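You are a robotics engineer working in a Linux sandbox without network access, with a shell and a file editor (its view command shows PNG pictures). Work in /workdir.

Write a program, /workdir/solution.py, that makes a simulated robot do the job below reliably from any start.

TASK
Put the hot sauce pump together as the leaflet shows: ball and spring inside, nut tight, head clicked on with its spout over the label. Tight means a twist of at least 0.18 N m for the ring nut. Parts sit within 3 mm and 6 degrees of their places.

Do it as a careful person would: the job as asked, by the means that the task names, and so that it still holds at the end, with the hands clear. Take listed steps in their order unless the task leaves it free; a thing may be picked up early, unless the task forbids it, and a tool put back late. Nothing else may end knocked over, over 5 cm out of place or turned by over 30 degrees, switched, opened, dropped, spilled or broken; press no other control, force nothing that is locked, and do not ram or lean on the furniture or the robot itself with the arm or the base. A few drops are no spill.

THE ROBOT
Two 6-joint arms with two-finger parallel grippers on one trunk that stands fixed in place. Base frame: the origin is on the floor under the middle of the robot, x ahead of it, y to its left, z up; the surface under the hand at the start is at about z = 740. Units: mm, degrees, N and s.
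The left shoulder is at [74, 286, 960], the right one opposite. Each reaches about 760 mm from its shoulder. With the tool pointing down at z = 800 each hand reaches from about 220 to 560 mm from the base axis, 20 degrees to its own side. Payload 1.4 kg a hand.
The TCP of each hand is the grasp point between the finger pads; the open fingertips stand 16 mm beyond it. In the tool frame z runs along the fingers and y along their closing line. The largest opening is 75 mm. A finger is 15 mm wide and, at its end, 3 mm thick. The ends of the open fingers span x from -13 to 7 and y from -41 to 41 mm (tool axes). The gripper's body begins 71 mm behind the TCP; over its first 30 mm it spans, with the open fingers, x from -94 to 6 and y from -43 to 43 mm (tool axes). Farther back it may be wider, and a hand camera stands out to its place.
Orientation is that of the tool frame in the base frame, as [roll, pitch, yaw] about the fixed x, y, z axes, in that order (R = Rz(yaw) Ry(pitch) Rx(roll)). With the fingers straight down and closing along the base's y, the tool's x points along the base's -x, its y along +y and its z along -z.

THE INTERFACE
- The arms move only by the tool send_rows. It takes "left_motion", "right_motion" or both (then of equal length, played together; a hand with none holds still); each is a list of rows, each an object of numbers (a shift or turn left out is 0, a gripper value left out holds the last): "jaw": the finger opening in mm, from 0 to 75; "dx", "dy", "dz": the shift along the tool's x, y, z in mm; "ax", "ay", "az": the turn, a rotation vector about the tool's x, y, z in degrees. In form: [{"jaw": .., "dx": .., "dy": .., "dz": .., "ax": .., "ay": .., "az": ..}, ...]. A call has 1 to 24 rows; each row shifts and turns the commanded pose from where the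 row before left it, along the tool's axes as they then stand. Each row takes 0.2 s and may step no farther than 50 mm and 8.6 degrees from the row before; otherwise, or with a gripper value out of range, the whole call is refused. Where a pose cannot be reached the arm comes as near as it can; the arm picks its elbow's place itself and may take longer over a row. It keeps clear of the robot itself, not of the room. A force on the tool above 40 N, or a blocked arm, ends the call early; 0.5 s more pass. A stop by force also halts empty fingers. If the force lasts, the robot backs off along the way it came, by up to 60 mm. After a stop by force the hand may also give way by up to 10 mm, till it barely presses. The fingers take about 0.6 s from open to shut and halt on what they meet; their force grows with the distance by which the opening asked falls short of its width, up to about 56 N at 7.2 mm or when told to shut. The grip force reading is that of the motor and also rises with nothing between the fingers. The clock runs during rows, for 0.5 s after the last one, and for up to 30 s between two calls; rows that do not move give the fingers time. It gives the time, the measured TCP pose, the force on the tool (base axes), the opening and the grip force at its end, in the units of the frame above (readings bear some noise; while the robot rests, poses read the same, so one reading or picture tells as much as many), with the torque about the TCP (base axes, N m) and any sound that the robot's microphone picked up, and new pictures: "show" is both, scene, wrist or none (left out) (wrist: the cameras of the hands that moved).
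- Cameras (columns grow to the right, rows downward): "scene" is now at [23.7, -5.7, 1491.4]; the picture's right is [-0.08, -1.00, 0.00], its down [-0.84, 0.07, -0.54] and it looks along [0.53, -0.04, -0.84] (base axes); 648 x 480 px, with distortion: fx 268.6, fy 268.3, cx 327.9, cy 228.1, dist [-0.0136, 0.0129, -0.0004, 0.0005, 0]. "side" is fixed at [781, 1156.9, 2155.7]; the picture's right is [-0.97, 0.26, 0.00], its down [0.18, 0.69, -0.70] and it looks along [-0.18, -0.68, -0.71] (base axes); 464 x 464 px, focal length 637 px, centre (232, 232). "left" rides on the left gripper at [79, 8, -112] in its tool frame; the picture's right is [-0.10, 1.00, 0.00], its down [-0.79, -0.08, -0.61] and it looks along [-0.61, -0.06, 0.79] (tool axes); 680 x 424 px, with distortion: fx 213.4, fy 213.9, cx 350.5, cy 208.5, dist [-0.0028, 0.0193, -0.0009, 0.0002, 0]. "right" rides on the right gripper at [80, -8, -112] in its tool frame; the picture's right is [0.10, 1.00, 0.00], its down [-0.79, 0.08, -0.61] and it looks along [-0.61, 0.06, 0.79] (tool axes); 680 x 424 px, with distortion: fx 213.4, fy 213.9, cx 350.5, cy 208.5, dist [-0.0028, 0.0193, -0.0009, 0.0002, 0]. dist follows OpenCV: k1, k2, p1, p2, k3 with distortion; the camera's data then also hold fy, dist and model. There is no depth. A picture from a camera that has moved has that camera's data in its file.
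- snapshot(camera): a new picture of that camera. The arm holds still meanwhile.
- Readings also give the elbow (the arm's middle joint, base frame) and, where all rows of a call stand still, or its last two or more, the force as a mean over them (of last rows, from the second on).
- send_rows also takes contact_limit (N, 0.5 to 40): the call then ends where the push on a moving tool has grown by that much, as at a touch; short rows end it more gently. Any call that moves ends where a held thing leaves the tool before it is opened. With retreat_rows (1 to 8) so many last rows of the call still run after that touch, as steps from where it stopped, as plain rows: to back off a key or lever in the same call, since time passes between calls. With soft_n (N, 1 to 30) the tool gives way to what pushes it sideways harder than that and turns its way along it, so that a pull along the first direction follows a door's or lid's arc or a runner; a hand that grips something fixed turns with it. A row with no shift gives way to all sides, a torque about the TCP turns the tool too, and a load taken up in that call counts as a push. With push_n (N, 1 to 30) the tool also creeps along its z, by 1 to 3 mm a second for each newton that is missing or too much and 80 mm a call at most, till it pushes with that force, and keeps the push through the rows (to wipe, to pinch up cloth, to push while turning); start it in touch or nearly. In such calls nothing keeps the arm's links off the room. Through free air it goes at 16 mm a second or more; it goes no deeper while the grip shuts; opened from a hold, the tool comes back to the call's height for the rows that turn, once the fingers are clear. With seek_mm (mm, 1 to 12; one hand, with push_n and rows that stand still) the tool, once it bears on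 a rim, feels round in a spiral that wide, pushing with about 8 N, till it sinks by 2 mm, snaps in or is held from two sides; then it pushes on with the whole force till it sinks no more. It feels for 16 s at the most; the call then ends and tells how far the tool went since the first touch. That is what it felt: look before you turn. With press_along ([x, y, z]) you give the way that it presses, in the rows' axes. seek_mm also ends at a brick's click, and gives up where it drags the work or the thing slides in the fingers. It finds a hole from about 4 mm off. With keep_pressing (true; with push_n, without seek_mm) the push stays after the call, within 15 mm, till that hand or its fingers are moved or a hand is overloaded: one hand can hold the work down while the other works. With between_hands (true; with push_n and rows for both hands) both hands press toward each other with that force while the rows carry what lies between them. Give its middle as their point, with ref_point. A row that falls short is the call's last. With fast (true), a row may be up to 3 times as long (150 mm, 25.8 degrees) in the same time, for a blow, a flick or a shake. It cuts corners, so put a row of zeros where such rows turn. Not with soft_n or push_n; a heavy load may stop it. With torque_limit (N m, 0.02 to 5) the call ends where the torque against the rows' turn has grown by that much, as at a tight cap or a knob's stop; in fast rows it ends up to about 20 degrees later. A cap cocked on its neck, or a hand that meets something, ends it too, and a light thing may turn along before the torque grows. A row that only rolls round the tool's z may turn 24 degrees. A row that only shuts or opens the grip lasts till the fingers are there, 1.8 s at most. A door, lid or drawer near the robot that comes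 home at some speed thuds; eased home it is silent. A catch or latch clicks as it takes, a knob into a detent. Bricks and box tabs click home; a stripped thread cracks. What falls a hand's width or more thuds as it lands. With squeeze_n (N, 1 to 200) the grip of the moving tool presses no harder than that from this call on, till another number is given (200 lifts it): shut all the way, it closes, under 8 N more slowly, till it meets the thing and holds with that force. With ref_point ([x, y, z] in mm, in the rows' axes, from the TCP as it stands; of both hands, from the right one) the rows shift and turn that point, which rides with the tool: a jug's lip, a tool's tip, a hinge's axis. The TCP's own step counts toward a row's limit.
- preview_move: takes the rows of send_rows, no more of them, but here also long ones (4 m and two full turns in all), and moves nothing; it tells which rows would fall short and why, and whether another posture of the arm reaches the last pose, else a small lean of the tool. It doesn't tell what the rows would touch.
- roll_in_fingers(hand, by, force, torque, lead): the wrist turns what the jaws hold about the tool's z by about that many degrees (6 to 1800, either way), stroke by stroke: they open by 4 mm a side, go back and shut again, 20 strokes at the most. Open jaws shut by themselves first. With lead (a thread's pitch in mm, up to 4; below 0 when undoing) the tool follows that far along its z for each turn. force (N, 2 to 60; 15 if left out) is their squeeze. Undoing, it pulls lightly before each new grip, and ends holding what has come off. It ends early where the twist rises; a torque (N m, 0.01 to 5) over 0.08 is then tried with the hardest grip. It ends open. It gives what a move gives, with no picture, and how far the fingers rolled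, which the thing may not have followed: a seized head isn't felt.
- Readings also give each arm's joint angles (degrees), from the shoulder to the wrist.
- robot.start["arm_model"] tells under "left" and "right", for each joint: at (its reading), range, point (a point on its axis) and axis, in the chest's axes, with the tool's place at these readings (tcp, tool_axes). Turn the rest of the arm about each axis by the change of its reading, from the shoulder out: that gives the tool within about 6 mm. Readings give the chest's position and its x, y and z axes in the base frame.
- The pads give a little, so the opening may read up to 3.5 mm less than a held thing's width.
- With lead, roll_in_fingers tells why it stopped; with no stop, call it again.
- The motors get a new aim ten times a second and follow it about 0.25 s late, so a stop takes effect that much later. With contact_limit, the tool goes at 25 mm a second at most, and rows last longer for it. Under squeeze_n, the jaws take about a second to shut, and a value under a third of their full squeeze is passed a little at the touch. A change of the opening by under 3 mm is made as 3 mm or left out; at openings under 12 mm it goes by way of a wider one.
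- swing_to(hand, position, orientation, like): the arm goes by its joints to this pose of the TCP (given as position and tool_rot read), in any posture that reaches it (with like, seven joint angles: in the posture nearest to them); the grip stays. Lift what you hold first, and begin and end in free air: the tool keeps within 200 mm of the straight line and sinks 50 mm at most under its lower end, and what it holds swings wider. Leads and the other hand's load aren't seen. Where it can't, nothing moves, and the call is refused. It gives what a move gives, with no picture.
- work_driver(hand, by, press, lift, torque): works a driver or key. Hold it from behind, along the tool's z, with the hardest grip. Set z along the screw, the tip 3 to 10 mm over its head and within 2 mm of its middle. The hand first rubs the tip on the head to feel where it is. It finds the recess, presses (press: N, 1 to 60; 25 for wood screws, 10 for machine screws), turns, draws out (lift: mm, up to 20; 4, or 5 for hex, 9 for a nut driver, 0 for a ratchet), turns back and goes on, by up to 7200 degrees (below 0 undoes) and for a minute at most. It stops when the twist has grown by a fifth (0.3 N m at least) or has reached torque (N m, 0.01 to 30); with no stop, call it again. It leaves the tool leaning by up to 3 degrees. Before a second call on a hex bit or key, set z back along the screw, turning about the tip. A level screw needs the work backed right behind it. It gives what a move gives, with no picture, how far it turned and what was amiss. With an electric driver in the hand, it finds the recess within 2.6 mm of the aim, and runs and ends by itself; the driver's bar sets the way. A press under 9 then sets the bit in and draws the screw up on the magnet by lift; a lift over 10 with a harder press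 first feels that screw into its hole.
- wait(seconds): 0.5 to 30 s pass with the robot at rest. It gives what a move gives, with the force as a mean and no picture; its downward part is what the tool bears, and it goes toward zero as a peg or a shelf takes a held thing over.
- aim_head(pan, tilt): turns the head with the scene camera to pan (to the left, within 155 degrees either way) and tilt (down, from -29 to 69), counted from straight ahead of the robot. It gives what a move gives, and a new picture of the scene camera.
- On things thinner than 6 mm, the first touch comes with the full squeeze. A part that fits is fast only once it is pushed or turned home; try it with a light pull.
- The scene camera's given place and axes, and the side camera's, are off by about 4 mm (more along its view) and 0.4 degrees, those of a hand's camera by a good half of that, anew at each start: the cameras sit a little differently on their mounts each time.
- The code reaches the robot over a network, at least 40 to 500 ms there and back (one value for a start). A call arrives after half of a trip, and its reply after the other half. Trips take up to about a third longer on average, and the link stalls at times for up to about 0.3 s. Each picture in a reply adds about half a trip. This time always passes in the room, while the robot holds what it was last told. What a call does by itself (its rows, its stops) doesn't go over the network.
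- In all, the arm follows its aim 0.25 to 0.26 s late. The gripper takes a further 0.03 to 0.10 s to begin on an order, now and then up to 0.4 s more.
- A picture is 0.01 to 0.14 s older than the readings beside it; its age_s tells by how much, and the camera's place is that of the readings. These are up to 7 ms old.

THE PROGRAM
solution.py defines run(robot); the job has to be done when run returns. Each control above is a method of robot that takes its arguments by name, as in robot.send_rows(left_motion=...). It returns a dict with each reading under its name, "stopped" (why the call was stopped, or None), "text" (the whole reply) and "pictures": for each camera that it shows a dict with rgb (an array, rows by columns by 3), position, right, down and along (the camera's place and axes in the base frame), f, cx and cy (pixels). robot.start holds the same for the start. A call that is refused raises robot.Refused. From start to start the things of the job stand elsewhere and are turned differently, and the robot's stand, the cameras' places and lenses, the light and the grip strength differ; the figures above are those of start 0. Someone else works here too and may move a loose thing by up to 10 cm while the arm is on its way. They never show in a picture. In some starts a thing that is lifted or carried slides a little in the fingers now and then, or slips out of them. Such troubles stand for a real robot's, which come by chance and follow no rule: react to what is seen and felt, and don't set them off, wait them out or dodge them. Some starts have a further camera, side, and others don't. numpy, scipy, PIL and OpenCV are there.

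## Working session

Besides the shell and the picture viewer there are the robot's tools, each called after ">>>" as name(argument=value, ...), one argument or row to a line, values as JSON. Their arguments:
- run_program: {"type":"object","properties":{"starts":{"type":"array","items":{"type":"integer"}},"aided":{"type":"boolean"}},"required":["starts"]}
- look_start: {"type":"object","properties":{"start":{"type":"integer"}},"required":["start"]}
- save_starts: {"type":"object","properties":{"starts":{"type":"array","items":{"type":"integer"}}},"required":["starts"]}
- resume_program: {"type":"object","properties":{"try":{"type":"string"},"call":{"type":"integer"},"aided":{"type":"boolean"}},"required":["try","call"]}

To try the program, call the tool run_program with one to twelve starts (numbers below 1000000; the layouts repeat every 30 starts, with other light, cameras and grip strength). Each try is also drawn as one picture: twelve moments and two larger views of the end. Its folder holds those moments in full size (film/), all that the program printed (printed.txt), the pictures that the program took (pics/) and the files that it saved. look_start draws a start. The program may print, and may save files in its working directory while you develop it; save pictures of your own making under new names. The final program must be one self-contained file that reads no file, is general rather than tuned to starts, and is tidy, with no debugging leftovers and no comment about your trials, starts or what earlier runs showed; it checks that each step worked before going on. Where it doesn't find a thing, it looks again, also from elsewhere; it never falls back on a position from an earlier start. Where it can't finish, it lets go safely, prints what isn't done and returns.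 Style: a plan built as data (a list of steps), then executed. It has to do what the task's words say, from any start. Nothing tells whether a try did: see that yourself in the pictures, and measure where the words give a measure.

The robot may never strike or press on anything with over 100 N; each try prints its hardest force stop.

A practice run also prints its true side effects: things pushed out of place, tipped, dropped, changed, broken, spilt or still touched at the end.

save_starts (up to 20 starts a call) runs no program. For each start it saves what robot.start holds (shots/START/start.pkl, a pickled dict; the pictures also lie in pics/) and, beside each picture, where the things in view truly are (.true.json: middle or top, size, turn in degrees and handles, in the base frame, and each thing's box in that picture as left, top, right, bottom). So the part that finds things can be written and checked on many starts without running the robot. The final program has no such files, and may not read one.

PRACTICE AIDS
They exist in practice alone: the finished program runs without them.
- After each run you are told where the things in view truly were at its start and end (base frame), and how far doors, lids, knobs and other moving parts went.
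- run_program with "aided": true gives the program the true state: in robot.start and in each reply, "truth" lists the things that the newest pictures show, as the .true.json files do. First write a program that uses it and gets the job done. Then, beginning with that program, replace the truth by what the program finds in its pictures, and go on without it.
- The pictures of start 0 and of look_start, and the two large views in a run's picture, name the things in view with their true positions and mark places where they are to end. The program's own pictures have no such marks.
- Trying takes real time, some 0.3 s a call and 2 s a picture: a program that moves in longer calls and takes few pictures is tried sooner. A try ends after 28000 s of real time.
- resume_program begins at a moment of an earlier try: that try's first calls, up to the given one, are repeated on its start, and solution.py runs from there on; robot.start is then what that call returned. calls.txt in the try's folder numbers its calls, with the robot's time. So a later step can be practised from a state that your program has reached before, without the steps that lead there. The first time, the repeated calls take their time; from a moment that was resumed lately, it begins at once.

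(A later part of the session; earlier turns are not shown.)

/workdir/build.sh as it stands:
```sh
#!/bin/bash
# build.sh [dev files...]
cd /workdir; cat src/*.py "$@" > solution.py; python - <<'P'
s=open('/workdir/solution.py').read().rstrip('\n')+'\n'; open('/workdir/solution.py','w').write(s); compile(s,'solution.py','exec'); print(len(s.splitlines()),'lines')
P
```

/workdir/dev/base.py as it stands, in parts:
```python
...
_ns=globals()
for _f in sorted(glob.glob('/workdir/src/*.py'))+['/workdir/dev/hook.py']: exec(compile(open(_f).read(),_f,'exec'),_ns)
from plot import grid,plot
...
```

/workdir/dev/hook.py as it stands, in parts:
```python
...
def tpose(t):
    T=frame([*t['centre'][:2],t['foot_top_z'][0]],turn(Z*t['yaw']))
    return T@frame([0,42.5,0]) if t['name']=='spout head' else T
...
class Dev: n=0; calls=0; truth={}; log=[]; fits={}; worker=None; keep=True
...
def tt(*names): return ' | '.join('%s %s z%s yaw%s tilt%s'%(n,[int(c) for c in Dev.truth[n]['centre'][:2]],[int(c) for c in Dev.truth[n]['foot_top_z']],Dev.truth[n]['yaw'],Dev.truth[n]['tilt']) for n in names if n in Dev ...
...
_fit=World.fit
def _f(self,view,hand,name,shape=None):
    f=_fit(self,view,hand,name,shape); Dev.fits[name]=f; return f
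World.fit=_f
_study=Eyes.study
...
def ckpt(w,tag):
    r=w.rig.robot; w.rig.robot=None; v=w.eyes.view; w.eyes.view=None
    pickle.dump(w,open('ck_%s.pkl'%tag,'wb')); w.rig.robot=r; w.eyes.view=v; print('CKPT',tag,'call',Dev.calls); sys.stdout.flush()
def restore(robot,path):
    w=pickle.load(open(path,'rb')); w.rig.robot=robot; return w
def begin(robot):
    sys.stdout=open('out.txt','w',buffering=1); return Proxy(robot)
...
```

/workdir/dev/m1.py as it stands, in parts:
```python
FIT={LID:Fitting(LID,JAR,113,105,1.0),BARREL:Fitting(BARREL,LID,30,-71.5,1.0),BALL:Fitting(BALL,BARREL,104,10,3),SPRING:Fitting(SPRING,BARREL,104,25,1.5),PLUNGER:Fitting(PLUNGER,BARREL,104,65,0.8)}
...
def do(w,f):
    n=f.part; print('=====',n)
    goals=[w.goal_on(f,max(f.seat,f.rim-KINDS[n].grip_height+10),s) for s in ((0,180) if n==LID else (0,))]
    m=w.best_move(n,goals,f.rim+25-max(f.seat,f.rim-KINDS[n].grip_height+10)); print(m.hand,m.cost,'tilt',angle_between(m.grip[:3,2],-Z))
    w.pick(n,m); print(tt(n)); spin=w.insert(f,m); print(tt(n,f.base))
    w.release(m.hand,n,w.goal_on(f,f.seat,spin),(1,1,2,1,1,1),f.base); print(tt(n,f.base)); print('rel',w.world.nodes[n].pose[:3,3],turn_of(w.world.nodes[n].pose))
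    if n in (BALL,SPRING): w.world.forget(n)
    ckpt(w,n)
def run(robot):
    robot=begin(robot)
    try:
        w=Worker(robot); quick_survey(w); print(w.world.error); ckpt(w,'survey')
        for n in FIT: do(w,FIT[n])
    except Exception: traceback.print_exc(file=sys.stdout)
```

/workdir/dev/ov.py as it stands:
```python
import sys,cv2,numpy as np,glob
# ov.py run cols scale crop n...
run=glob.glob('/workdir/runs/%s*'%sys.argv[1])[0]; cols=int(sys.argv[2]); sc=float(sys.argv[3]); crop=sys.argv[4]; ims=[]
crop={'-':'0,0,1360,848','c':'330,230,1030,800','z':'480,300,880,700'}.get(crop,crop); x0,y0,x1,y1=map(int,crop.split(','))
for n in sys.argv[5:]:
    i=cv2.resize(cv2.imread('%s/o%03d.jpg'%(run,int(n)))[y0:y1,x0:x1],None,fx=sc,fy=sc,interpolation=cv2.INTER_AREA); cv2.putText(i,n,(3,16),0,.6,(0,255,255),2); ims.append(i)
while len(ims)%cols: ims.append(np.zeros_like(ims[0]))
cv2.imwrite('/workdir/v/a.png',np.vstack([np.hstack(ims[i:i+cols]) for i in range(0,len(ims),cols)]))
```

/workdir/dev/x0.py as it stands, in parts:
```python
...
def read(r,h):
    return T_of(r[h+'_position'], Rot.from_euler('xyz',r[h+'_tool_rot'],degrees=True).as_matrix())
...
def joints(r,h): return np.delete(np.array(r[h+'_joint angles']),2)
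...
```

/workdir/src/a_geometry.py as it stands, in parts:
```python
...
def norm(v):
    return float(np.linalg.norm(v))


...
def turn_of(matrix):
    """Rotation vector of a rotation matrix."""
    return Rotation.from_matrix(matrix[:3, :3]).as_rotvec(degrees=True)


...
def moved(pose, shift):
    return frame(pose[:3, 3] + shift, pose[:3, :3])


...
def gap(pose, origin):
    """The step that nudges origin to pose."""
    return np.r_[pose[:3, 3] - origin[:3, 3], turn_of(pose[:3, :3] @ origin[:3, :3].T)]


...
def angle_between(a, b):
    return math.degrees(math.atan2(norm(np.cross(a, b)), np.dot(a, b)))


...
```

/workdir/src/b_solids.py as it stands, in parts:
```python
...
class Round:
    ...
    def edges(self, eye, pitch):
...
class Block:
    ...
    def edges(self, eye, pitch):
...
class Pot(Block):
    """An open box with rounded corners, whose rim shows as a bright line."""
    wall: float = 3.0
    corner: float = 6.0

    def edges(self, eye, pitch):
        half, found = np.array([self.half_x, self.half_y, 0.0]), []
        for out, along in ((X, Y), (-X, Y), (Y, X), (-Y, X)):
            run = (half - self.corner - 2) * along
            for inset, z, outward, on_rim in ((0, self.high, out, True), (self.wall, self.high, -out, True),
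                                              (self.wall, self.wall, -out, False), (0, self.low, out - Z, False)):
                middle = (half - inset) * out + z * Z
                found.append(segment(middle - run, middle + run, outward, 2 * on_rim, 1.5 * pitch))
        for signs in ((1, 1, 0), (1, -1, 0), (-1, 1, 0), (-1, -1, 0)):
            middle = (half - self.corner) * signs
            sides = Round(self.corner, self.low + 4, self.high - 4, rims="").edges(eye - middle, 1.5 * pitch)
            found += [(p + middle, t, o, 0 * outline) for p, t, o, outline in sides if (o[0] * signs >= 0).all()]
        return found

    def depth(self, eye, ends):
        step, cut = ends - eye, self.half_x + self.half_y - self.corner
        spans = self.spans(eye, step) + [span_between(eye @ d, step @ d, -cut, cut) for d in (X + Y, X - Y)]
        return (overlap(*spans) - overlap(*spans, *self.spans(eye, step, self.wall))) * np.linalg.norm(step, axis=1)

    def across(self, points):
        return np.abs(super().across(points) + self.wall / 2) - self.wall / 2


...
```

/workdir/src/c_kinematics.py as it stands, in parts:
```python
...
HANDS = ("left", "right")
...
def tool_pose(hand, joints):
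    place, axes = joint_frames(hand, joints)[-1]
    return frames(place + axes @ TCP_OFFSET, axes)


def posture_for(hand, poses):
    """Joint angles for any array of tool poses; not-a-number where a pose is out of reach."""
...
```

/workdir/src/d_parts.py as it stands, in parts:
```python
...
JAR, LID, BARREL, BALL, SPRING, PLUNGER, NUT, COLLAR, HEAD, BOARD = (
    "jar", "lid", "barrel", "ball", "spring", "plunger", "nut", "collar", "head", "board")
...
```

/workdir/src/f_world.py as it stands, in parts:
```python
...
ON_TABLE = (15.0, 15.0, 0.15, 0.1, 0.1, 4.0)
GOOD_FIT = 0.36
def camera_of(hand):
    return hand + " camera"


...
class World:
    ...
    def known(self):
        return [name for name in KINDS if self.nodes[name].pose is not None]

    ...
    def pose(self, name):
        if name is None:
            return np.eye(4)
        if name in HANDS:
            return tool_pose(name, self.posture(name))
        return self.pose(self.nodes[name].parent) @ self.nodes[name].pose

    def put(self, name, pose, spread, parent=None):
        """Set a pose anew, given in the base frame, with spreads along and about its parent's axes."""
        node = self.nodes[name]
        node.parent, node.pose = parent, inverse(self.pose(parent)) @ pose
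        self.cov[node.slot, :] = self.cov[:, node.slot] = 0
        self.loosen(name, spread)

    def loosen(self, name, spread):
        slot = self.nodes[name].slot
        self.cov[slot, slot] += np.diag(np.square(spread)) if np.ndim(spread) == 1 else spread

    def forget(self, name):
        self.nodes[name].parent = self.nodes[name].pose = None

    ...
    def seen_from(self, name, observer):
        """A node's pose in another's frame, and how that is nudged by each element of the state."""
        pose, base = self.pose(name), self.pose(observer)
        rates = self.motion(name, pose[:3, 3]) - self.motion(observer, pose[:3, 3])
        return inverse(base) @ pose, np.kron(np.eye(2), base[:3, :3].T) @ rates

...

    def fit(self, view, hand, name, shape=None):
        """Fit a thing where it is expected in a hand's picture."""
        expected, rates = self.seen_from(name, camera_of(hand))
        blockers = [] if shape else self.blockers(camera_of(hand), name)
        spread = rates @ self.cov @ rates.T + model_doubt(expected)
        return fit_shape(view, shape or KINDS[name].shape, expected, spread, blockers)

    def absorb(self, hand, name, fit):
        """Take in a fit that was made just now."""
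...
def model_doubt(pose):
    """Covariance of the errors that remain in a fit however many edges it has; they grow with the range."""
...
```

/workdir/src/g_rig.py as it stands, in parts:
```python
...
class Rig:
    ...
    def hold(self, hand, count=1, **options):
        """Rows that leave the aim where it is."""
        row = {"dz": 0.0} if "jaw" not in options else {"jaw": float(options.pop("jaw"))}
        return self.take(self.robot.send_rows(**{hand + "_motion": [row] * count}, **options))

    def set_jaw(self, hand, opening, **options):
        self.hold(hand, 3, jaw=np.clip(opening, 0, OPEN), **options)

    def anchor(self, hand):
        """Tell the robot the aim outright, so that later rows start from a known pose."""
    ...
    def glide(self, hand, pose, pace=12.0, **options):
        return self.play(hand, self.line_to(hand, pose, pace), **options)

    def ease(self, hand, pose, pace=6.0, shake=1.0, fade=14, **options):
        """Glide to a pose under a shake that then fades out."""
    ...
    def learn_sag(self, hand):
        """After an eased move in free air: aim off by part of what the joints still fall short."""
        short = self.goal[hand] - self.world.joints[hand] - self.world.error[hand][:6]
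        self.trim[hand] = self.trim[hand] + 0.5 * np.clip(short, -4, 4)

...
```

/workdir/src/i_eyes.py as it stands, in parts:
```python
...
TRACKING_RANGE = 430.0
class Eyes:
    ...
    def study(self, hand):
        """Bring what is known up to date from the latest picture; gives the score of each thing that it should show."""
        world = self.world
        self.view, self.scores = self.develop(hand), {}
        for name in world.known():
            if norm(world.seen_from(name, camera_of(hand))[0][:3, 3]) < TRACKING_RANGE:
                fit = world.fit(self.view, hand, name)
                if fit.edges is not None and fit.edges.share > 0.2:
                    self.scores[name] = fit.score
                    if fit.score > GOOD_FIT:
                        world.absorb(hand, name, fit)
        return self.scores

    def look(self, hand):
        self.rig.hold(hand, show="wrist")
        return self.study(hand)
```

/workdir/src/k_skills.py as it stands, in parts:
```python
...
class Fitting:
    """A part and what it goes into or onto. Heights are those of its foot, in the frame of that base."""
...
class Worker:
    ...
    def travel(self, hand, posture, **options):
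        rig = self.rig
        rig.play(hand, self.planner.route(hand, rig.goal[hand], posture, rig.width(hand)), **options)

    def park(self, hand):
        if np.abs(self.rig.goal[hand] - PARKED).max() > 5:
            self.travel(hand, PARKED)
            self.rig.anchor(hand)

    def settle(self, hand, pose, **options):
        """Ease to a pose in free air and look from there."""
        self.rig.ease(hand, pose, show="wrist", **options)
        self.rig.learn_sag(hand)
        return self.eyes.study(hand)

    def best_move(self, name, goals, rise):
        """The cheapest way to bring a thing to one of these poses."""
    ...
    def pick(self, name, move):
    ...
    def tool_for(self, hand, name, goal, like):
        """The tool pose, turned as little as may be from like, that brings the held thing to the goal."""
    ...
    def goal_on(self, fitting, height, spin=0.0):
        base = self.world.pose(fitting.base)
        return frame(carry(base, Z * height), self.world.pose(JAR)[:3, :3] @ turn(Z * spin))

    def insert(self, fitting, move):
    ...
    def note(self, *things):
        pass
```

View /workdir/v/a.png

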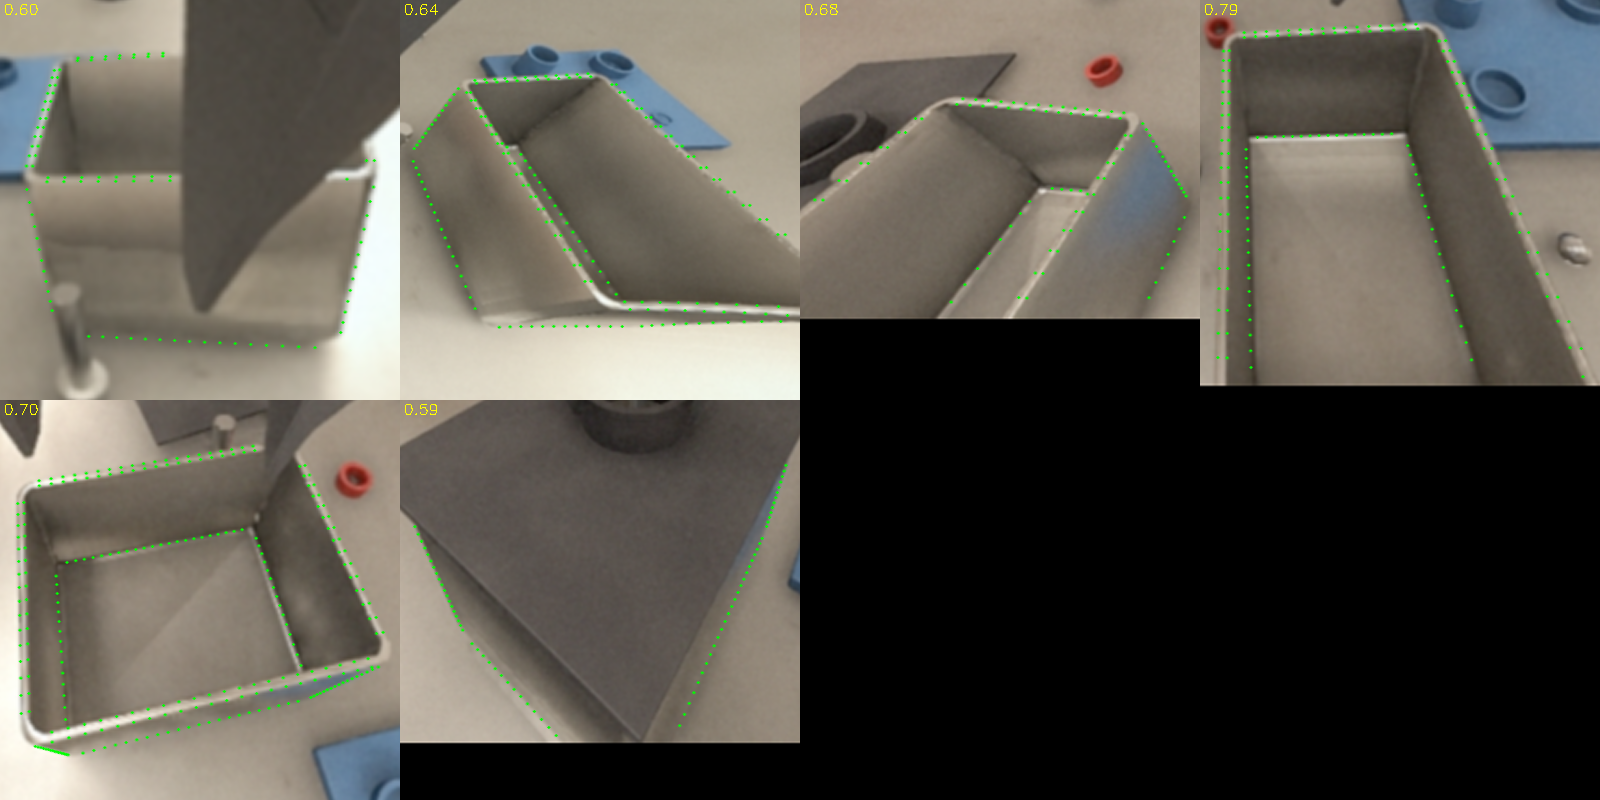

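View /workdir/v/b.png

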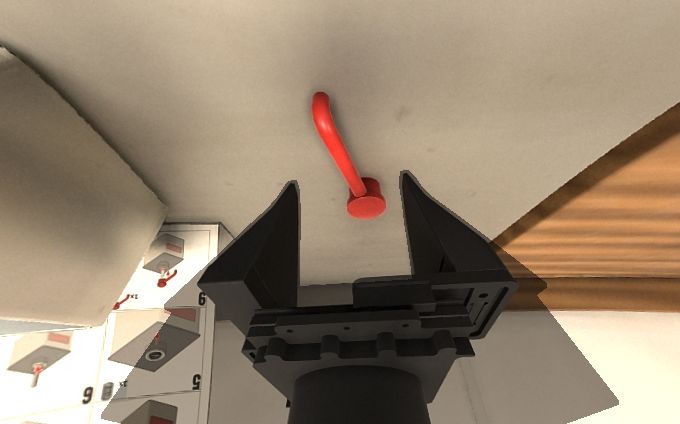

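```bash
cd /workdir; python - <<'E'
s=open('src/b_solids.py').read()
s=s.replace("(self.wall, self.wall, -out, False), (0, self.low, out - Z, False))","(self.wall, self.low + 4.5, -out, False), (0.3, self.low + 0.7, out - Z, False))").replace("corner: float = 6.0","corner: float = 4.5")
open('src/b_solids.py','w').write(s)
s=open('src/f_world.py').read()
s=s.replace('''    def fit(self, view, hand, name, shape=None):
        """Fit a thing where it is expected in a hand's picture."""
        expected, rates = self.seen_from(name, camera_of(hand))
        blockers = [] if shape else self.blockers(camera_of(hand), name)
        spread = rates @ self.cov @ rates.T + model_doubt(expected)
''','''    def fit(self, view, hand, name, shape=None, slack=None):
        """Fit a thing where it is expected in a hand's picture, were its pose loosened by the slack."""
        expected, rates = self.seen_from(name, camera_of(hand))
        blockers = [] if shape else self.blockers(camera_of(hand), name)
        spread = rates @ self.cov @ rates.T + model_doubt(expected)
        if slack is not None:
            own = rates[:, self.nodes[name].slot]
            spread += own @ slack @ own.T
''')
s=s.replace('''    def forget(self, name):''','''    def slack(self, name, size=1.0):
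        """Covariance of the way a thing may have slid in the fingers, or been jostled where it stands."""
        node = self.nodes[name]
        if node.parent in HANDS:
            about_tcp = np.eye(6)
            about_tcp[:3, 3:] = np.radians(np.cross(np.eye(3), node.pose[:3, 3] - 8 * Z)).T
            return about_tcp @ np.diag(np.square(size * np.array([2.0, 0.4, 3.0, 1.0, 6.0, 4.0]))) @ about_tcp.T
        return np.diag(np.square(size * np.array((2, 2, 3, 3, 3, 3) if node.parent else (5, 5, 0.05, 0.05, 0.05, 3))))

    def forget(self, name):''')
open('src/f_world.py','w').write(s)
s=open('src/i_eyes.py').read()
a=s.index("        for name in world.known():"); b=s.index("        return self.scores")
s=s[:a]+'''        for name in world.known():
            if world.nodes[name].parent in HANDS:
                world.loosen(name, world.slack(name, 0.06))
            if norm(world.seen_from(name, camera_of(hand))[0][:3, 3]) > TRACKING_RANGE:
                continue
            fit = world.fit(self.view, hand, name)
            if fit.edges is None or fit.edges.share < 0.2:
                continue
            if fit.score < 0.68 and fit.edges.share > 0.4:
                shifted = world.fit(self.view, hand, name, slack=world.slack(name))
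                if shifted.score > max(fit.score + 0.07, 0.5):
                    world.loosen(name, world.slack(name))
                    fit = shifted
            self.scores[name] = fit.score
            if fit.score > GOOD_FIT:
                world.absorb(hand, name, fit)
'''+s[b:]
open('src/i_eyes.py','w').write(s)
s=open('src/g_rig.py').read()
s=s.replace("self.trim[hand] = self.trim[hand] + 0.5 * np.clip(short, -4, 4)","self.trim[hand] = self.trim[hand] + np.clip(short, -4, 4) * (0.3 + 0.7 * short ** 2 / (short ** 2 + 0.1))")
open('src/g_rig.py','w').write(s)
s=open('dev/hook.py').read()
s=s.replace('''def _f(self,view,hand,name,shape=None):
    f=_fit(self,view,hand,name,shape); Dev.fits[name]=f; return f
''','''def _f(self,view,hand,name,shape=None,slack=None):
    f=_fit(self,view,hand,name,shape,slack)
    if slack is None: Dev.fits[name]=f
    elif name in Dev.fits and f.score>max(Dev.fits[name].score+.07,.5): print('      shifted',name,'%.2f->%.2f'%(Dev.fits[name].score,f.score),gap(f.pose,Dev.fits[name].pose)); Dev.fits[name]=f
    return f
''')
open('dev/hook.py','w').write(s)
s=open('dev/m1.py').read()
s=s.replace("spin=w.insert(f,m); print(tt(n,f.base))","spin=w.insert(f,m); print(tt(n,f.base),'trim',w.rig.trim[m.hand])")
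s=s.replace("        for n in FIT: do(w,FIT[n])","""        for n in FIT: do(w,FIT[n])
        nut1(w)""")
s+='''
def nut1(w):
    rig,world=w.rig,w.world; n=NUT; print('===== nut')
    f=Fitting(NUT,PLUNGER,81,55,0.8); g=Fitting(NUT,LID,33,20,0.8)
    m=w.best_move(n,[w.goal_on(g,25)],75); h=m.hand; print(m.hand,m.cost,'tilt',angle_between(m.grip[:3,2],-Z))
    w.pick(n,m); print(tt(n)); ckpt(w,'nutpicked')
    def tool(f,z): return w.tool_for(h,n,w.goal_on(f,z),m.tool)
    def miss(f,z): return gap(world.pose(n),tool(f,z)@world.nodes[n].pose)
    w.travel(h,posture_for(h,tool(f,106))); rig.anchor(h); w.settle(h,tool(f,106)); print('plunger',world.nodes[PLUNGER].pose[:3,3],turn_of(world.nodes[PLUNGER].pose))
    for i in range(4):
        w.settle(h,tool(f,72)); off=miss(f,72); w.note('align',off,tt(n,PLUNGER))
        if norm(off[:2])<.8: break
    rig.ease(h,tool(f,54),pace=1.2,shake=.9,fade=6,show='wrist'); w.eyes.study(h); w.note('entered',miss(f,54),tt(n,PLUNGER))
    for z in (36,30,24,18):
        rig.ease(h,tool(g,z),pace=1.5,shake=.9,fade=6,show='wrist'); w.eyes.study(h); w.note('down',z,miss(g,z),tt(n,PLUNGER),rig.reply[h+'_wrist_force'])
    ckpt(w,'nutdown')
'''
open('dev/m1.py','w').write(s)
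E
./build.sh dev/hook.py dev/m1.py
```

```text
1383 lines
```

>>> run_program(
  starts=[4],
  aided=true,
)

```text
start 4: the program ran to its end; ended at 249 s after 89 calls; force stops 0; side effects: none; picture: runs/012_start4/film.png
truly, at the start (base frame, mm): steel sauce jar middle [346.0, -123.0, 796.0], turned 90.0 degrees; pump lid middle [429.0, 75.0, 755.0], turned -80.0 degrees; pump barrel middle [603.0, 16.0, 792.0], turned 9.0 degrees; valve ball middle [354.0, -239.0, 747.0], turned 27.0 degrees; pump spring middle [592.0, -144.0, 760.0], turned 52.0 degrees; pump plunger middle [399.0, -29.0, 780.0], turned 169.0 degrees; portion collar middle [506.0, -52.0, 747.0], turned -179.0 degrees; ring nut middle [423.0, -511.0, 750.0], turned 74.0 degrees; spout head middle [583.0, 296.0, 754.0], turned 8.0 degrees; drying board middle [470.0, -280.0, 762.0], turned -90.0 degrees
truly, at the end (base frame, mm): steel sauce jar middle [346.0, -123.0, 796.0], turned 90.0 degrees; pump lid middle [345.0, -124.0, 860.0], turned -90.0 degrees; pump barrel middle [345.0, -124.0, 826.0], turned 6.0 degrees; pump spring middle [671.0, -206.0, 760.0], turned 52.0 degrees; pump plunger middle [399.0, -29.0, 780.0], turned 169.0 degrees; portion collar middle [506.0, -52.0, 747.0], turned -179.0 degrees; ring nut middle [423.0, -511.0, 750.0], turned 74.0 degrees; spout head middle [583.0, 296.0, 754.0], turned 8.0 degrees; drying board middle [470.0, -280.0, 762.0], turned -90.0 degrees; pump leaflet middle [792.0, 6.0, 873.0], turned -85.0 degrees
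```

```bash
cd /workdir; grep -v "^    pic" runs/012_start4/out.txt
```

```text
{'left': array([-0.34,  0.07, -0.1 ,  2.88,  1.75,  2.58,  0.  , -0.  , -0.  ,  0.  ,  0.02,  0.  ]), 'right': array([ 1.36, -0.53,  0.03, -0.17,  1.43,  0.22,  0.  , -0.  ,  0.  , -0.  , -0.  ,  0.  ])}
CKPT survey call 24
===== lid
right 15.644977788299702 tilt 20.0
      shifted barrel 0.53->0.61 [-3.97  0.31  5.68 -0.18  1.59 -1.14]
  [31 73s] pick miss [-0.23 -0.84 -0.41]
  [33 76s] grip 41.2 33.8
lid [419, 67] z[743, 783] yaw-80.0 tilt3
      shifted ball 0.56->0.63 [ 0.73 -0.18 -0.67  0.    0.2  -0.14]
  [38 92s] align [-0.25 -0.51  0.43  0.   -0.03 -0.11]
  [39 97s] entered [-0.15  0.    1.12 -0.22  0.05  0.17]
  [40 100s] down [ 0.26 -0.24  1.63  0.02  0.03 -0.18]
lid [346, -123] z[845, 876] yaw-90.0 tilt0 | jar [346, -123] z[740, 853] yaw90.0 tilt0 trim [-0.05 -0.45 -0.15 -0.32 -0.02 -0.01]
lid [346, -123] z[845, 875] yaw-90.0 tilt0 | jar [346, -123] z[740, 853] yaw90.0 tilt0
rel [ -0.02   0.6  106.66] [  0.66  -0.25 179.98]
CKPT lid call 42
===== barrel
right 21.752365287097007 tilt 49.99999999999999
  [48 122s] pick miss [ 1.66  5.7  -0.72]
  [49 126s] pick miss [-3.32  3.6  -2.84]
  [50 130s] pick miss [-3.04  1.55 -2.94]
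  [51 134s] pick miss [-7.49  1.34 -3.83]
  [53 139s] grip 37.2 21.5
barrel [604, 16] z[766, 870] yaw9.0 tilt0
      shifted lid 0.37->0.54 [-1.67 -0.05  2.8   0.14 -0.23  1.06]
      shifted barrel 0.52->0.64 [-0.02  1.96 -2.81 -0.37 -0.05 -0.25]
  [58 154s] align [-2.14 -0.45  0.81 -0.06  0.38  0.16]
  [59 158s] align [-0.34  0.58 -1.05  0.2  -0.29  0.01]
  [60 163s] entered [ 1.62  0.95  0.87  0.32 -0.29  0.05]
  [62 172s] down [ 9.83  6.54  9.7   0.91 -1.42  0.5 ]
barrel [346, -123] z[801, 909] yaw7.0 tilt5 | lid [345, -124] z[845, 875] yaw-90.0 tilt0 trim [-0.07 -0.3  -0.31 -0.39 -0.04 -0.03]
barrel [345, -124] z[774, 878] yaw6.0 tilt0 | lid [345, -124] z[845, 875] yaw-90.0 tilt0
rel [ -0.14   0.23 -70.68] [  -0.27    0.54 -179.59]
CKPT barrel call 64
===== ball
right 21.014995387964383 tilt 0.0
      shifted ball 0.41->0.50 [ 0.19  1.02  1.05  0.02 -0.1   0.12]
  [70 194s] pick miss [-1.4   0.31 -1.41]
  [72 199s] grip 12.7 14.9
ball [350, -240] z[769, 783] yaw27.0 tilt1
  [77 216s] align [ 0.57  0.02 -0.63 -0.09  0.02 -0.09]
  [78 219s] entered [-0.47 -0.99 -0.21 -0.13  0.18  0.24]
  [79 222s] down [ 0.7   0.19  0.99  0.15 -0.07  0.14]
ball [346, -124] z[879, 894] yaw81.0 tilt1 | barrel [345, -124] z[774, 878] yaw6.0 tilt0 trim [-0.07 -0.4  -0.02  0.08 -0.03 -0.09]
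   SOUND ['heard: thud']
ball [346, -124] z[786, 800] yaw81.0 tilt1 | barrel [345, -124] z[774, 878] yaw6.0 tilt0
rel [ 0.  0. 10.] [ 0.16  0.15 -0.12]
CKPT ball call 81
===== spring
right 19.77384474147724 tilt 29.999999999999996
  [87 243s] pick miss [ 0.65 -0.21  1.16]
  [89 248s] grip 0.0 44.9
Traceback (most recent call last):
  File "solution.py", line 1365, in run
    for n in FIT: do(w,FIT[n])
                  ~~^^^^^^^^^^
  File "solution.py", line 1357, in do
    w.pick(n,m); print(tt(n)); spin=w.insert(f,m); print(tt(n,f.base),'trim',w.rig.trim[m.hand])
    ~~~~~~^^^^^
  File "solution.py", line 1225, in pick
    raise Trouble(f"the fingers did not close on the {name}")
sol.Trouble: the fingers did not close on the spring
```

```bash
cd /workdir; sed -n '/== barrel/,/CKPT barrel/p' runs/012_start4/out.txt | grep pic; python dev/ov.py 012 4 0.58 c 16 17 18 19 21 22 23 25 26 27 28 29
```

```text
    pic 16 r barrel 0.44
    pic 17 r barrel 0.50
    pic 18 r barrel 0.54
  [48 122s] pick miss [ 1.66  5.7  -0.72]
    pic 19 r barrel 0.56
  [49 126s] pick miss [-3.32  3.6  -2.84]
    pic 20 r barrel 0.56
  [50 130s] pick miss [-3.04  1.55 -2.94]
    pic 21 r barrel 0.53
  [51 134s] pick miss [-7.49  1.34 -3.83]
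    pic 22 r barrel 0.53
    pic 23 r lid 0.54 barrel 0.64
    pic 24 r lid 0.61 barrel 0.64
    pic 25 r lid 0.60 barrel 0.58
    pic 26 r lid 0.67 barrel 0.64
    pic 27 r board 0.69 lid 0.65 jar 0.44 barrel 0.47
    pic 28 r board 0.67 lid 0.74 jar 0.41 barrel 0.69
```

View /workdir/v/a.png

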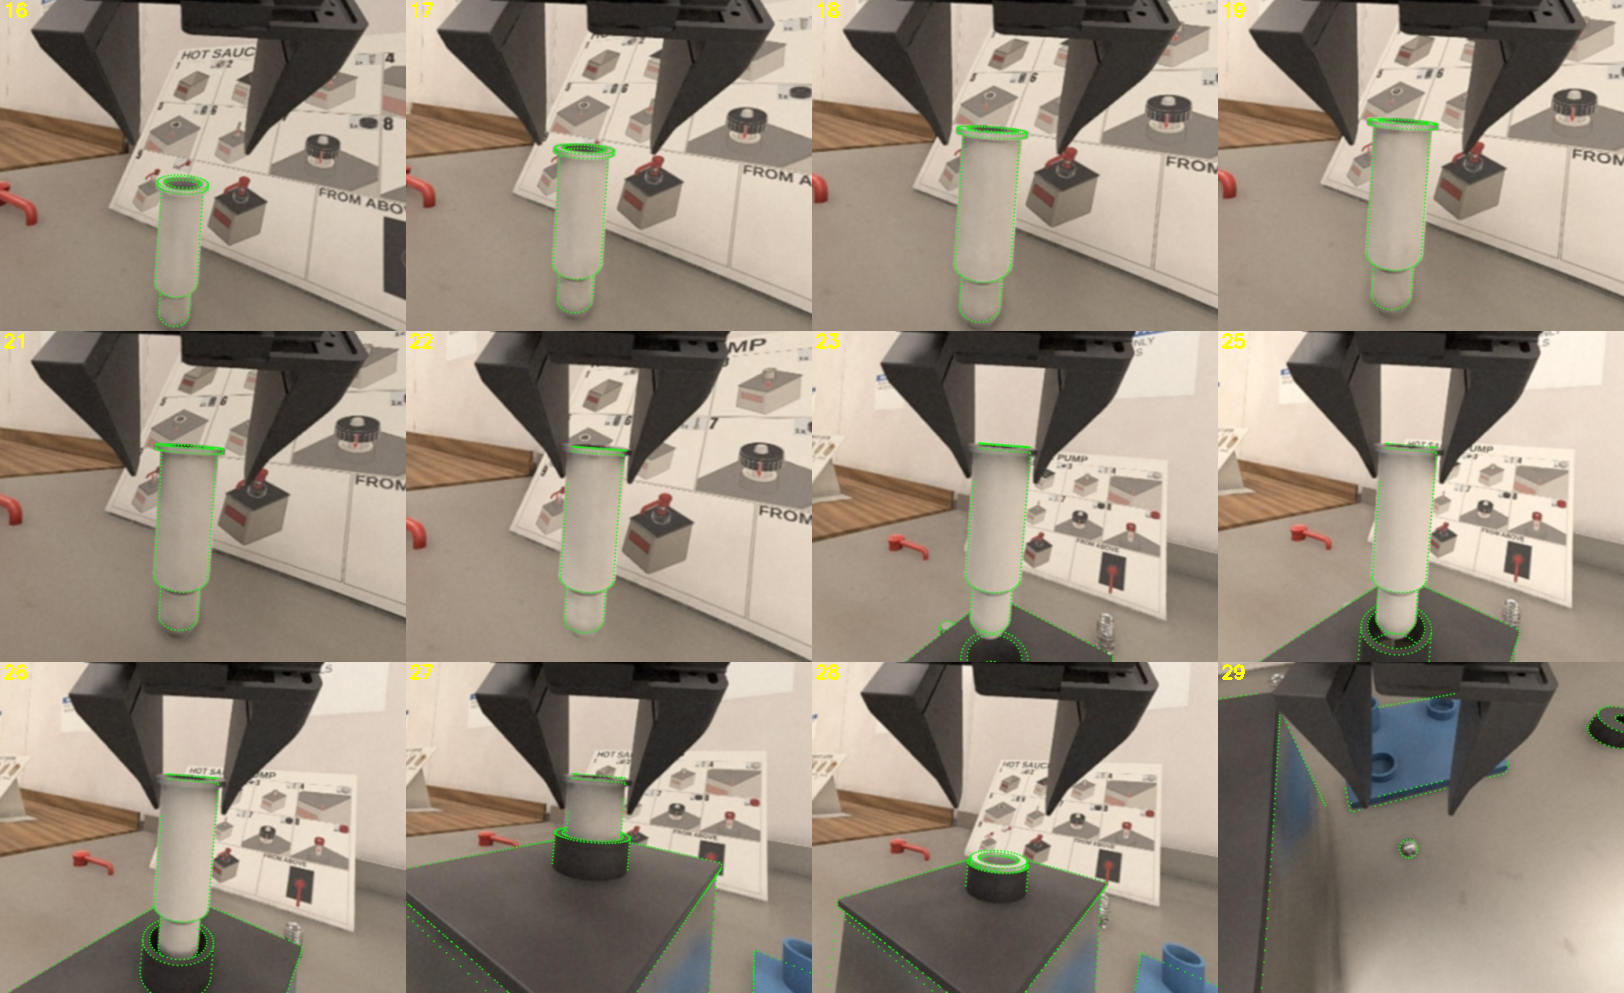

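```bash
cd /workdir; cat >> dev/hook.py <<'E'
_sag=Rig.learn_sag
def _ls(self,hand):
    print('      sag goal',self.goal[hand].round(0),'short',self.goal[hand]-self.world.joints[hand]-self.world.error[hand][:6],'trim',self.trim[hand]); _sag(self,hand)
Rig.learn_sag=_ls
def refresh(w):
    w.rig.hold('right',show='both')
    for n in w.world.known():
        if w.world.nodes[n].parent is None and n in Dev.truth and norm(tpose(Dev.truth[n])[:2,3]-w.world.pose(n)[:2,3])>25: print('MOVED',n); w.world.put(n,tpose(Dev.truth[n]),ON_TABLE)
E
cat > dev/r.py <<'E'
def run(robot):
    robot=begin(robot)
    try:
        w=restore(robot,'../012_start4/ck_ball.pkl')
        for n in (SPRING,PLUNGER):
            for k in range(2):
                refresh(w)
                try: do(w,FIT[n]); break
                except Trouble as e:
                    print(e); w.rig.set_jaw('right',50); w.rig.glide('right',moved(tool_pose('right',w.rig.goal['right']),60*Z)); w.park('right')
        refresh(w); nut1(w)
    except Exception: traceback.print_exc(file=sys.stdout)
E
./build.sh dev/hook.py dev/m1.py dev/r.py; sed -n 78,84p runs/012_start4/calls.txt | cut -c1-150
```

```text
1403 lines
78 218.7 s send_rows
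79 221.8 s send_rows
80 223.7 s send_rows
81 225.7 s send_rows
82 227.6 s send_rows
83 231.3 s send_rows
84 232.3 s swing_to
```

>>> resume_program(
  try="012_start4",
  call=81,
  aided=true,
)

```text
start 4: the program ran to its end; ended at 483 s after 81 calls; force stops 0; side effects: sp nut is still touched; picture: runs/013_start4/film.png
truly, at the start (base frame, mm): steel sauce jar middle [346.0, -123.0, 796.0], turned 90.0 degrees; pump lid middle [429.0, 75.0, 755.0], turned -80.0 degrees; pump barrel middle [603.0, 16.0, 792.0], turned 9.0 degrees; valve ball middle [354.0, -239.0, 747.0], turned 27.0 degrees; pump spring middle [592.0, -144.0, 760.0], turned 52.0 degrees; pump plunger middle [399.0, -29.0, 780.0], turned 169.0 degrees; portion collar middle [506.0, -52.0, 747.0], turned -179.0 degrees; ring nut middle [423.0, -511.0, 750.0], turned 74.0 degrees; spout head middle [583.0, 296.0, 754.0], turned 8.0 degrees; drying board middle [470.0, -280.0, 762.0], turned -90.0 degrees
truly, at the end (base frame, mm): steel sauce jar middle [346.0, -123.0, 796.0], turned 90.0 degrees; pump lid middle [346.0, -123.0, 860.0], turned -90.0 degrees; pump barrel middle [345.0, -124.0, 826.0], turned 1.0 degrees; pump spring middle [345.0, -125.0, 825.0], turned 56.0 degrees; pump plunger middle [346.0, -124.0, 885.0], turned 119.0 degrees; portion collar middle [506.0, -52.0, 747.0], turned -179.0 degrees; ring nut middle [345.0, -123.0, 880.0], turned 134.0 degrees; spout head middle [583.0, 296.0, 754.0], turned 8.0 degrees; drying board middle [470.0, -280.0, 762.0], turned -90.0 degrees
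```

```bash
cd /workdir; cat runs/013*/out.txt
```

```text
===== spring
right 19.77384474147724 tilt 29.999999999999996
    pic 1 r collar 0.92 spring 0.49
      sag goal [ 16.  51.  74.  26.  82. -14.] short [-0.   -0.18 -0.15 -0.03 -0.02  0.1 ] trim [0. 0. 0. 0. 0. 0.]
    pic 2 r collar 0.91 spring 0.02
      sag goal [ 16.  57.  69.  25.  82. -13.] short [ 0.07 -0.02 -0.38  0.24  0.09 -0.13] trim [-0.   -0.08 -0.06 -0.01 -0.    0.04]
    pic 3 r collar 0.88 spring 0.03
  [7 244s] pick miss [-2.28 -1.5  -1.21]
      sag goal [ 16.  57.  69.  25.  82. -13.] short [-0.06 -0.01 -0.01  0.03 -0.12 -0.12] trim [ 0.02 -0.09 -0.34  0.12  0.03 -0.01]
    pic 4 r collar 0.90 spring 0.04
  [8 248s] pick miss [ 0.38 -1.06  0.1 ]
  [10 254s] grip 0.0 44.4
the fingers did not close on the spring
MOVED spring
===== spring
right 21.505033763465214 tilt 38.0
    pic 5 r spring 0.39
      sag goal [ 9. 62. 58. 22. 89. -2.] short [ 0.03  0.05  0.36 -0.05  0.15  0.02] trim [0. 0. 0. 0. 0. 0.]
    pic 6 r spring 0.47
      sag goal [ 9. 70. 47. 25. 89. -2.] short [ 0.03  0.06 -0.36  0.08  0.01 -0.07] trim [ 0.01  0.02  0.25 -0.02  0.07  0.01]
    pic 7 r spring 0.40
  [21 283s] pick miss [-2.98  0.5  -0.83]
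      sag goal [ 9. 70. 47. 25. 89. -2.] short [-0.02  0.03 -0.87  0.45 -0.03 -0.2 ] trim [ 0.02  0.03  0.    0.01  0.07 -0.02]
    pic 8 r spring 0.38
  [22 287s] pick miss [-5.25  0.2  -0.93]
      sag goal [10. 70. 47. 25. 89. -2.] short [ 0.02  0.2   0.79 -0.35 -0.06 -0.07] trim [ 0.01  0.04 -0.8   0.36  0.06 -0.12]
    pic 9 r spring 0.54
  [23 291s] pick miss [6.88 0.05 3.42]
      sag goal [10. 70. 47. 25. 89. -2.] short [ 0.02 -0.2  -0.17 -0.09 -0.04  0.07] trim [ 0.02  0.15 -0.09  0.12  0.04 -0.14]
    pic 10 r spring 0.40
  [24 295s] pick miss [-3.99  0.3  -0.76]
  [26 300s] grip 22.3 15.4
    pic 11 r spring 0.54
spring [665, -207] z[749, 790] yaw47.0 tilt2
      sag goal [ 33. -12. 131.  21.  91.   1.] short [-0.03 -0.4  -0.04 -0.21 -0.03  0.15] trim [ 0.02  0.05 -0.16  0.08  0.03 -0.12]
      shifted spring 0.41->0.55 [-0.41 -1.12 -5.5   2.46  0.58 -0.48]
    pic 12 r board 0.64 lid 0.68 barrel 0.75 spring 0.55
      sag goal [ 32. -12. 137.  13.  91.   1.] short [-0.04  0.21 -0.37 -0.02 -0.03  0.13] trim [ 0.02 -0.24 -0.18 -0.02  0.02 -0.05]
      shifted spring 0.59->0.66 [ 0.77  0.1   0.62 -0.16 -2.17  3.03]
    pic 13 r board 0.58 lid 0.63 barrel 0.73 spring 0.66
  [31 316s] align [-2.22 -0.09 -1.49  2.91  1.6   0.28]
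      sag goal [ 35. -11. 136.  13.  95.   1.] short [-0.12  0.1   0.37 -0.07  0.09  0.06] trim [ 0.   -0.13 -0.44 -0.03  0.01 -0.  ]
    pic 14 r board 0.70 lid 0.69 barrel 0.73 spring 0.65
  [32 321s] align [ 0.66  0.98  1.84  0.17 -0.26  0.18]
    pic 15 r board 0.67 lid 0.66 barrel 0.71 spring 0.62
  [33 325s] entered [ 3.99  3.51  6.11  0.92 -0.87  0.26]
      shifted spring 0.39->0.65 [ 0.71 -5.82 -5.99  3.99  1.78 -0.91]
    pic 16 r board 0.69 lid 0.66 barrel 0.72 spring 0.65
  [34 329s] down [ 5.82  3.56  5.82 -1.85  0.98 -0.39]
spring [344, -124] z[875, 918] yaw66.0 tilt7 | barrel [346, -123] z[774, 878] yaw6.0 tilt0 trim [-0.04 -0.1  -0.18 -0.05  0.05  0.02]
    pic 17 r board 0.61 lid 0.69 barrel 0.72
spring [351, -119] z[861, 912] yaw75.0 tilt31 | barrel [347, -123] z[774, 878] yaw6.0 tilt0
rel [ 0. -0. 25.] [ 0.28  0.21 -0.16]
CKPT spring call 36
===== plunger
right 13.033801950383339 tilt 10.0
    pic 18 r lid 0.53 barrel 0.39 plunger 0.64 collar 0.91
      sag goal [ 40.  40.  82.  51.  84. -41.] short [ 0.01 -0.63  0.3  -0.12 -0.05 -0.12] trim [0. 0. 0. 0. 0. 0.]
    pic 19 r lid 0.49 barrel 0.33 plunger 0.50 collar 0.88
      sag goal [ 41.  43.  83.  46.  84. -40.] short [ 0.02  0.25 -0.23 -0.05  0.02  0.06] trim [ 0.   -0.54  0.19 -0.05 -0.02 -0.04]
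    pic 20 r lid 0.55 barrel 0.37 collar 0.87
  [43 352s] pick miss [-0.83 -0.87  0.24]
  [45 356s] grip 13.0 24.8
    pic 21 r lid 0.52 barrel 0.33 collar 0.88
plunger [394, -32] z[756, 837] yaw168.0 tilt1
      sag goal [32. 14. 89. 67. 90.  1.] short [-0.02  1.    0.37  0.03  0.57 -0.02] trim [ 0.01 -0.4   0.07 -0.06 -0.01 -0.03]
    pic 22 r board 0.79 lid 0.68 barrel 0.76 plunger 0.78
      sag goal [32. 18. 88. 67. 91.  1.] short [-0.02  2.87  2.05 -2.1  -0.12 -0.04] trim [ 0.    0.54  0.33 -0.05  0.47 -0.03]
    pic 23 r board 0.78 lid 0.70 barrel 0.82 plunger 0.74
  [50 372s] align [ 3.45  1.5  25.95  1.51 -2.79 -0.17]
      sag goal [32. 18. 88. 67. 91.  1.] short [-0.15 -2.37 -1.38  2.87 -0.19 -0.1 ] trim [-0.    3.38  2.35 -2.13  0.42 -0.04]
      shifted plunger 0.33->0.53 [ 0.82 -4.08 -4.45  4.65 -0.96  2.5 ]
    pic 24 r board 0.77 lid 0.73 barrel 0.70 plunger 0.53
  [51 376s] align [  0.58   0.97 -18.15  -1.78   4.26  -0.28]
      sag goal [33. 14. 93. 62. 92.  2.] short [ 0.11 -0.85 -0.78  0.06 -0.16 -0.01] trim [-0.07  1.04  1.01  0.72  0.33 -0.08]
    pic 25 r board 0.77 lid 0.77 barrel 0.75 plunger 0.57
  [52 381s] align [-2.43 -3.17 -8.27 -0.01 -0.02 -0.25]
      sag goal [33. 16. 91. 64. 92.  2.] short [-0.09 -0.47 -0.33 -0.94 -0.2  -0.06] trim [-0.02  0.26  0.3   0.74  0.26 -0.09]
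      shifted plunger 0.46->0.55 [ 0.09  0.17 -6.16  7.51  0.41  0.29]
    pic 26 r board 0.78 lid 0.80 barrel 0.77 plunger 0.55
  [53 386s] align [-9.95 -7.52  0.1  -5.77  8.27 -0.28]
      sag goal [ 33.   7. 102.  53.  92.   2.] short [ 0.06  0.   -0.22  0.03 -0.08  0.1 ] trim [-0.06 -0.1   0.09 -0.13  0.16 -0.1 ]
    pic 27 r board 0.75 lid 0.68 barrel 0.76 plunger 0.66
  [54 391s] align [-0.02 -1.39 -0.6   0.61 -1.46 -0.1 ]
    pic 28 r board 0.77 lid 0.68 barrel 0.73 plunger 0.63
  [55 396s] entered [ 0.32 -0.49 -2.88 -0.03  0.25 -0.17]
    pic 29 r board 0.74 lid 0.65 barrel 0.76 plunger 0.54
  [56 401s] down [-0.13  0.05  6.46 -0.1   0.16 -0.09]
plunger [345, -123] z[845, 927] yaw118.0 tilt2 | barrel [345, -124] z[774, 878] yaw1.0 tilt0 trim [-0.04 -0.1  -0.03 -0.13  0.13 -0.07]
    pic 30 r board 0.74 lid 0.58 barrel 0.77 plunger 0.60
plunger [345, -124] z[845, 926] yaw118.0 tilt0 | barrel [345, -124] z[774, 878] yaw1.0 tilt0
rel [ 0.61 -0.48 68.23] [ 1.94  0.36 -0.13]
CKPT plunger call 58
===== nut
right 13.170886545622322 tilt 9.999999999999998
    pic 31 r board 0.58 nut 0.67
      sag goal [-29.  43.  89.  38.  90.  -1.] short [-0.07 -0.6   0.07 -0.03  0.   -0.15] trim [0. 0. 0. 0. 0. 0.]
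    pic 32 r board 0.54 nut 0.68
      sag goal [-29.  47.  89.  34.  90.  -0.] short [ 0.07  0.27 -0.04  0.07  0.05  0.  ] trim [-0.02 -0.51  0.02 -0.01  0.   -0.06]
    pic 33 r board 0.51 nut 0.65
  [66 427s] pick miss [ 1.79 -0.95  1.15]
  [68 432s] grip 48.0 22.7
    pic 34 r board 0.47 nut 0.73
nut [419, -507] z[760, 783] yaw74.0 tilt2
CKPT nutpicked call 69
      sag goal [32. 16. 88. 66. 90.  1.] short [ 0.05 -0.15 -0.22 -0.11  0.09 -0.  ] trim [ 0.   -0.35  0.01  0.01  0.02 -0.06]
    pic 35 r board 0.78 lid 0.73 nut 0.65 barrel 0.85 plunger 0.55
plunger [ 0.45 -0.32 68.88] [ 1.74  0.27 -0.13]
      sag goal [32. 16. 95. 59. 90.  1.] short [-0.01  0.11 -0.01  0.08 -0.09 -0.09] trim [ 0.02 -0.41 -0.1  -0.03  0.05 -0.06]
    pic 36 r board 0.76 lid 0.71 nut 0.62 barrel 0.78 plunger 0.52
  [73 449s] align [ 1.26  0.19 -0.21 -0.1  -0.1  -0.17] nut [347, -124] z[915, 937] yaw134.0 tilt1 | plunger [345, -124] z[845, 926] yaw118.0 tilt0
      sag goal [32. 16. 95. 59. 90.  1.] short [-0.12  0.17  0.05 -0.03 -0.12  0.09] trim [ 0.02 -0.37 -0.11 -0.    0.02 -0.09]
    pic 37 r board 0.76 lid 0.72 nut 0.61 barrel 0.80 plunger 0.59
  [74 453s] align [ 1.08  0.24  0.37 -0.01 -0.23  0.02] nut [346, -125] z[917, 938] yaw134.0 tilt1 | plunger [345, -124] z[845, 926] yaw118.0 tilt0
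      sag goal [32. 15. 96. 59. 90.  1.] short [-0.1  -0.12  0.11  0.01 -0.01 -0.03] trim [-0.03 -0.3  -0.09 -0.01 -0.03 -0.06]
    pic 38 r board 0.76 lid 0.72 nut 0.61 barrel 0.77 plunger 0.64
  [75 458s] align [ 0.89  0.74 -0.83 -0.06  0.06 -0.01] nut [345, -125] z[916, 938] yaw134.0 tilt1 | plunger [345, -124] z[845, 926] yaw118.0 tilt0
      sag goal [32. 15. 96. 59. 90.  1.] short [ 0.01 -0.17 -0.03  0.03 -0.02  0.06] trim [-0.07 -0.35 -0.05 -0.01 -0.03 -0.07]
    pic 39 r board 0.77 lid 0.72 nut 0.64 barrel 0.77 plunger 0.68
  [76 462s] align [ 0.51 -0.   -1.21 -0.11  0.06  0.02] nut [345, -126] z[916, 938] yaw134.0 tilt1 | plunger [345, -124] z[845, 926] yaw118.0 tilt0
    pic 40 r board 0.77 lid 0.75 nut 0.60 barrel 0.67 plunger 0.55
  [77 467s] entered [ 0.64 -0.24  0.22 -0.11  0.02 -0.01] nut [345, -125] z[899, 921] yaw134.0 tilt1 | plunger [345, -124] z[845, 926] yaw118.0 tilt0
    pic 41 r board 0.76 lid 0.78 nut 0.47 plunger 0.50
  [78 472s] down 36 [ 0.57 -0.25  1.12 -0.13 -0.07 -0.08] nut [346, -124] z[881, 903] yaw134.0 tilt1 | plunger [345, -124] z[845, 926] yaw118.0 tilt0 [-0.6, -0.1, -0.1]
    pic 42 r board 0.74 lid 0.87 nut 0.50 plunger 0.51
  [79 476s] down 30 [ 0.17  0.29  0.87  0.03 -0.06  0.15] nut [345, -123] z[875, 897] yaw134.0 tilt1 | plunger [345, -124] z[845, 926] yaw118.0 tilt0 [-0.1, -0.2, -0.8]
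    pic 43 r board 0.70 lid 0.88 nut 0.45 plunger 0.49
  [80 479s] down 24 [0.07 0.15 1.24 0.16 0.33 0.1 ] nut [345, -123] z[870, 891] yaw134.0 tilt0 | plunger [345, -124] z[845, 926] yaw119.0 tilt0 [0.6, 0.3, -1.3]
    pic 44 r board 0.69 lid 0.87 nut 0.48 plunger 0.49
  [81 483s] down 18 [ 0.52  0.54  6.89  0.33  0.04 -0.02] nut [345, -123] z[870, 891] yaw134.0 tilt0 | plunger [346, -124] z[845, 926] yaw119.0 tilt0 [-0.5, -0.2, 2.5]
CKPT nutdown call 81
```

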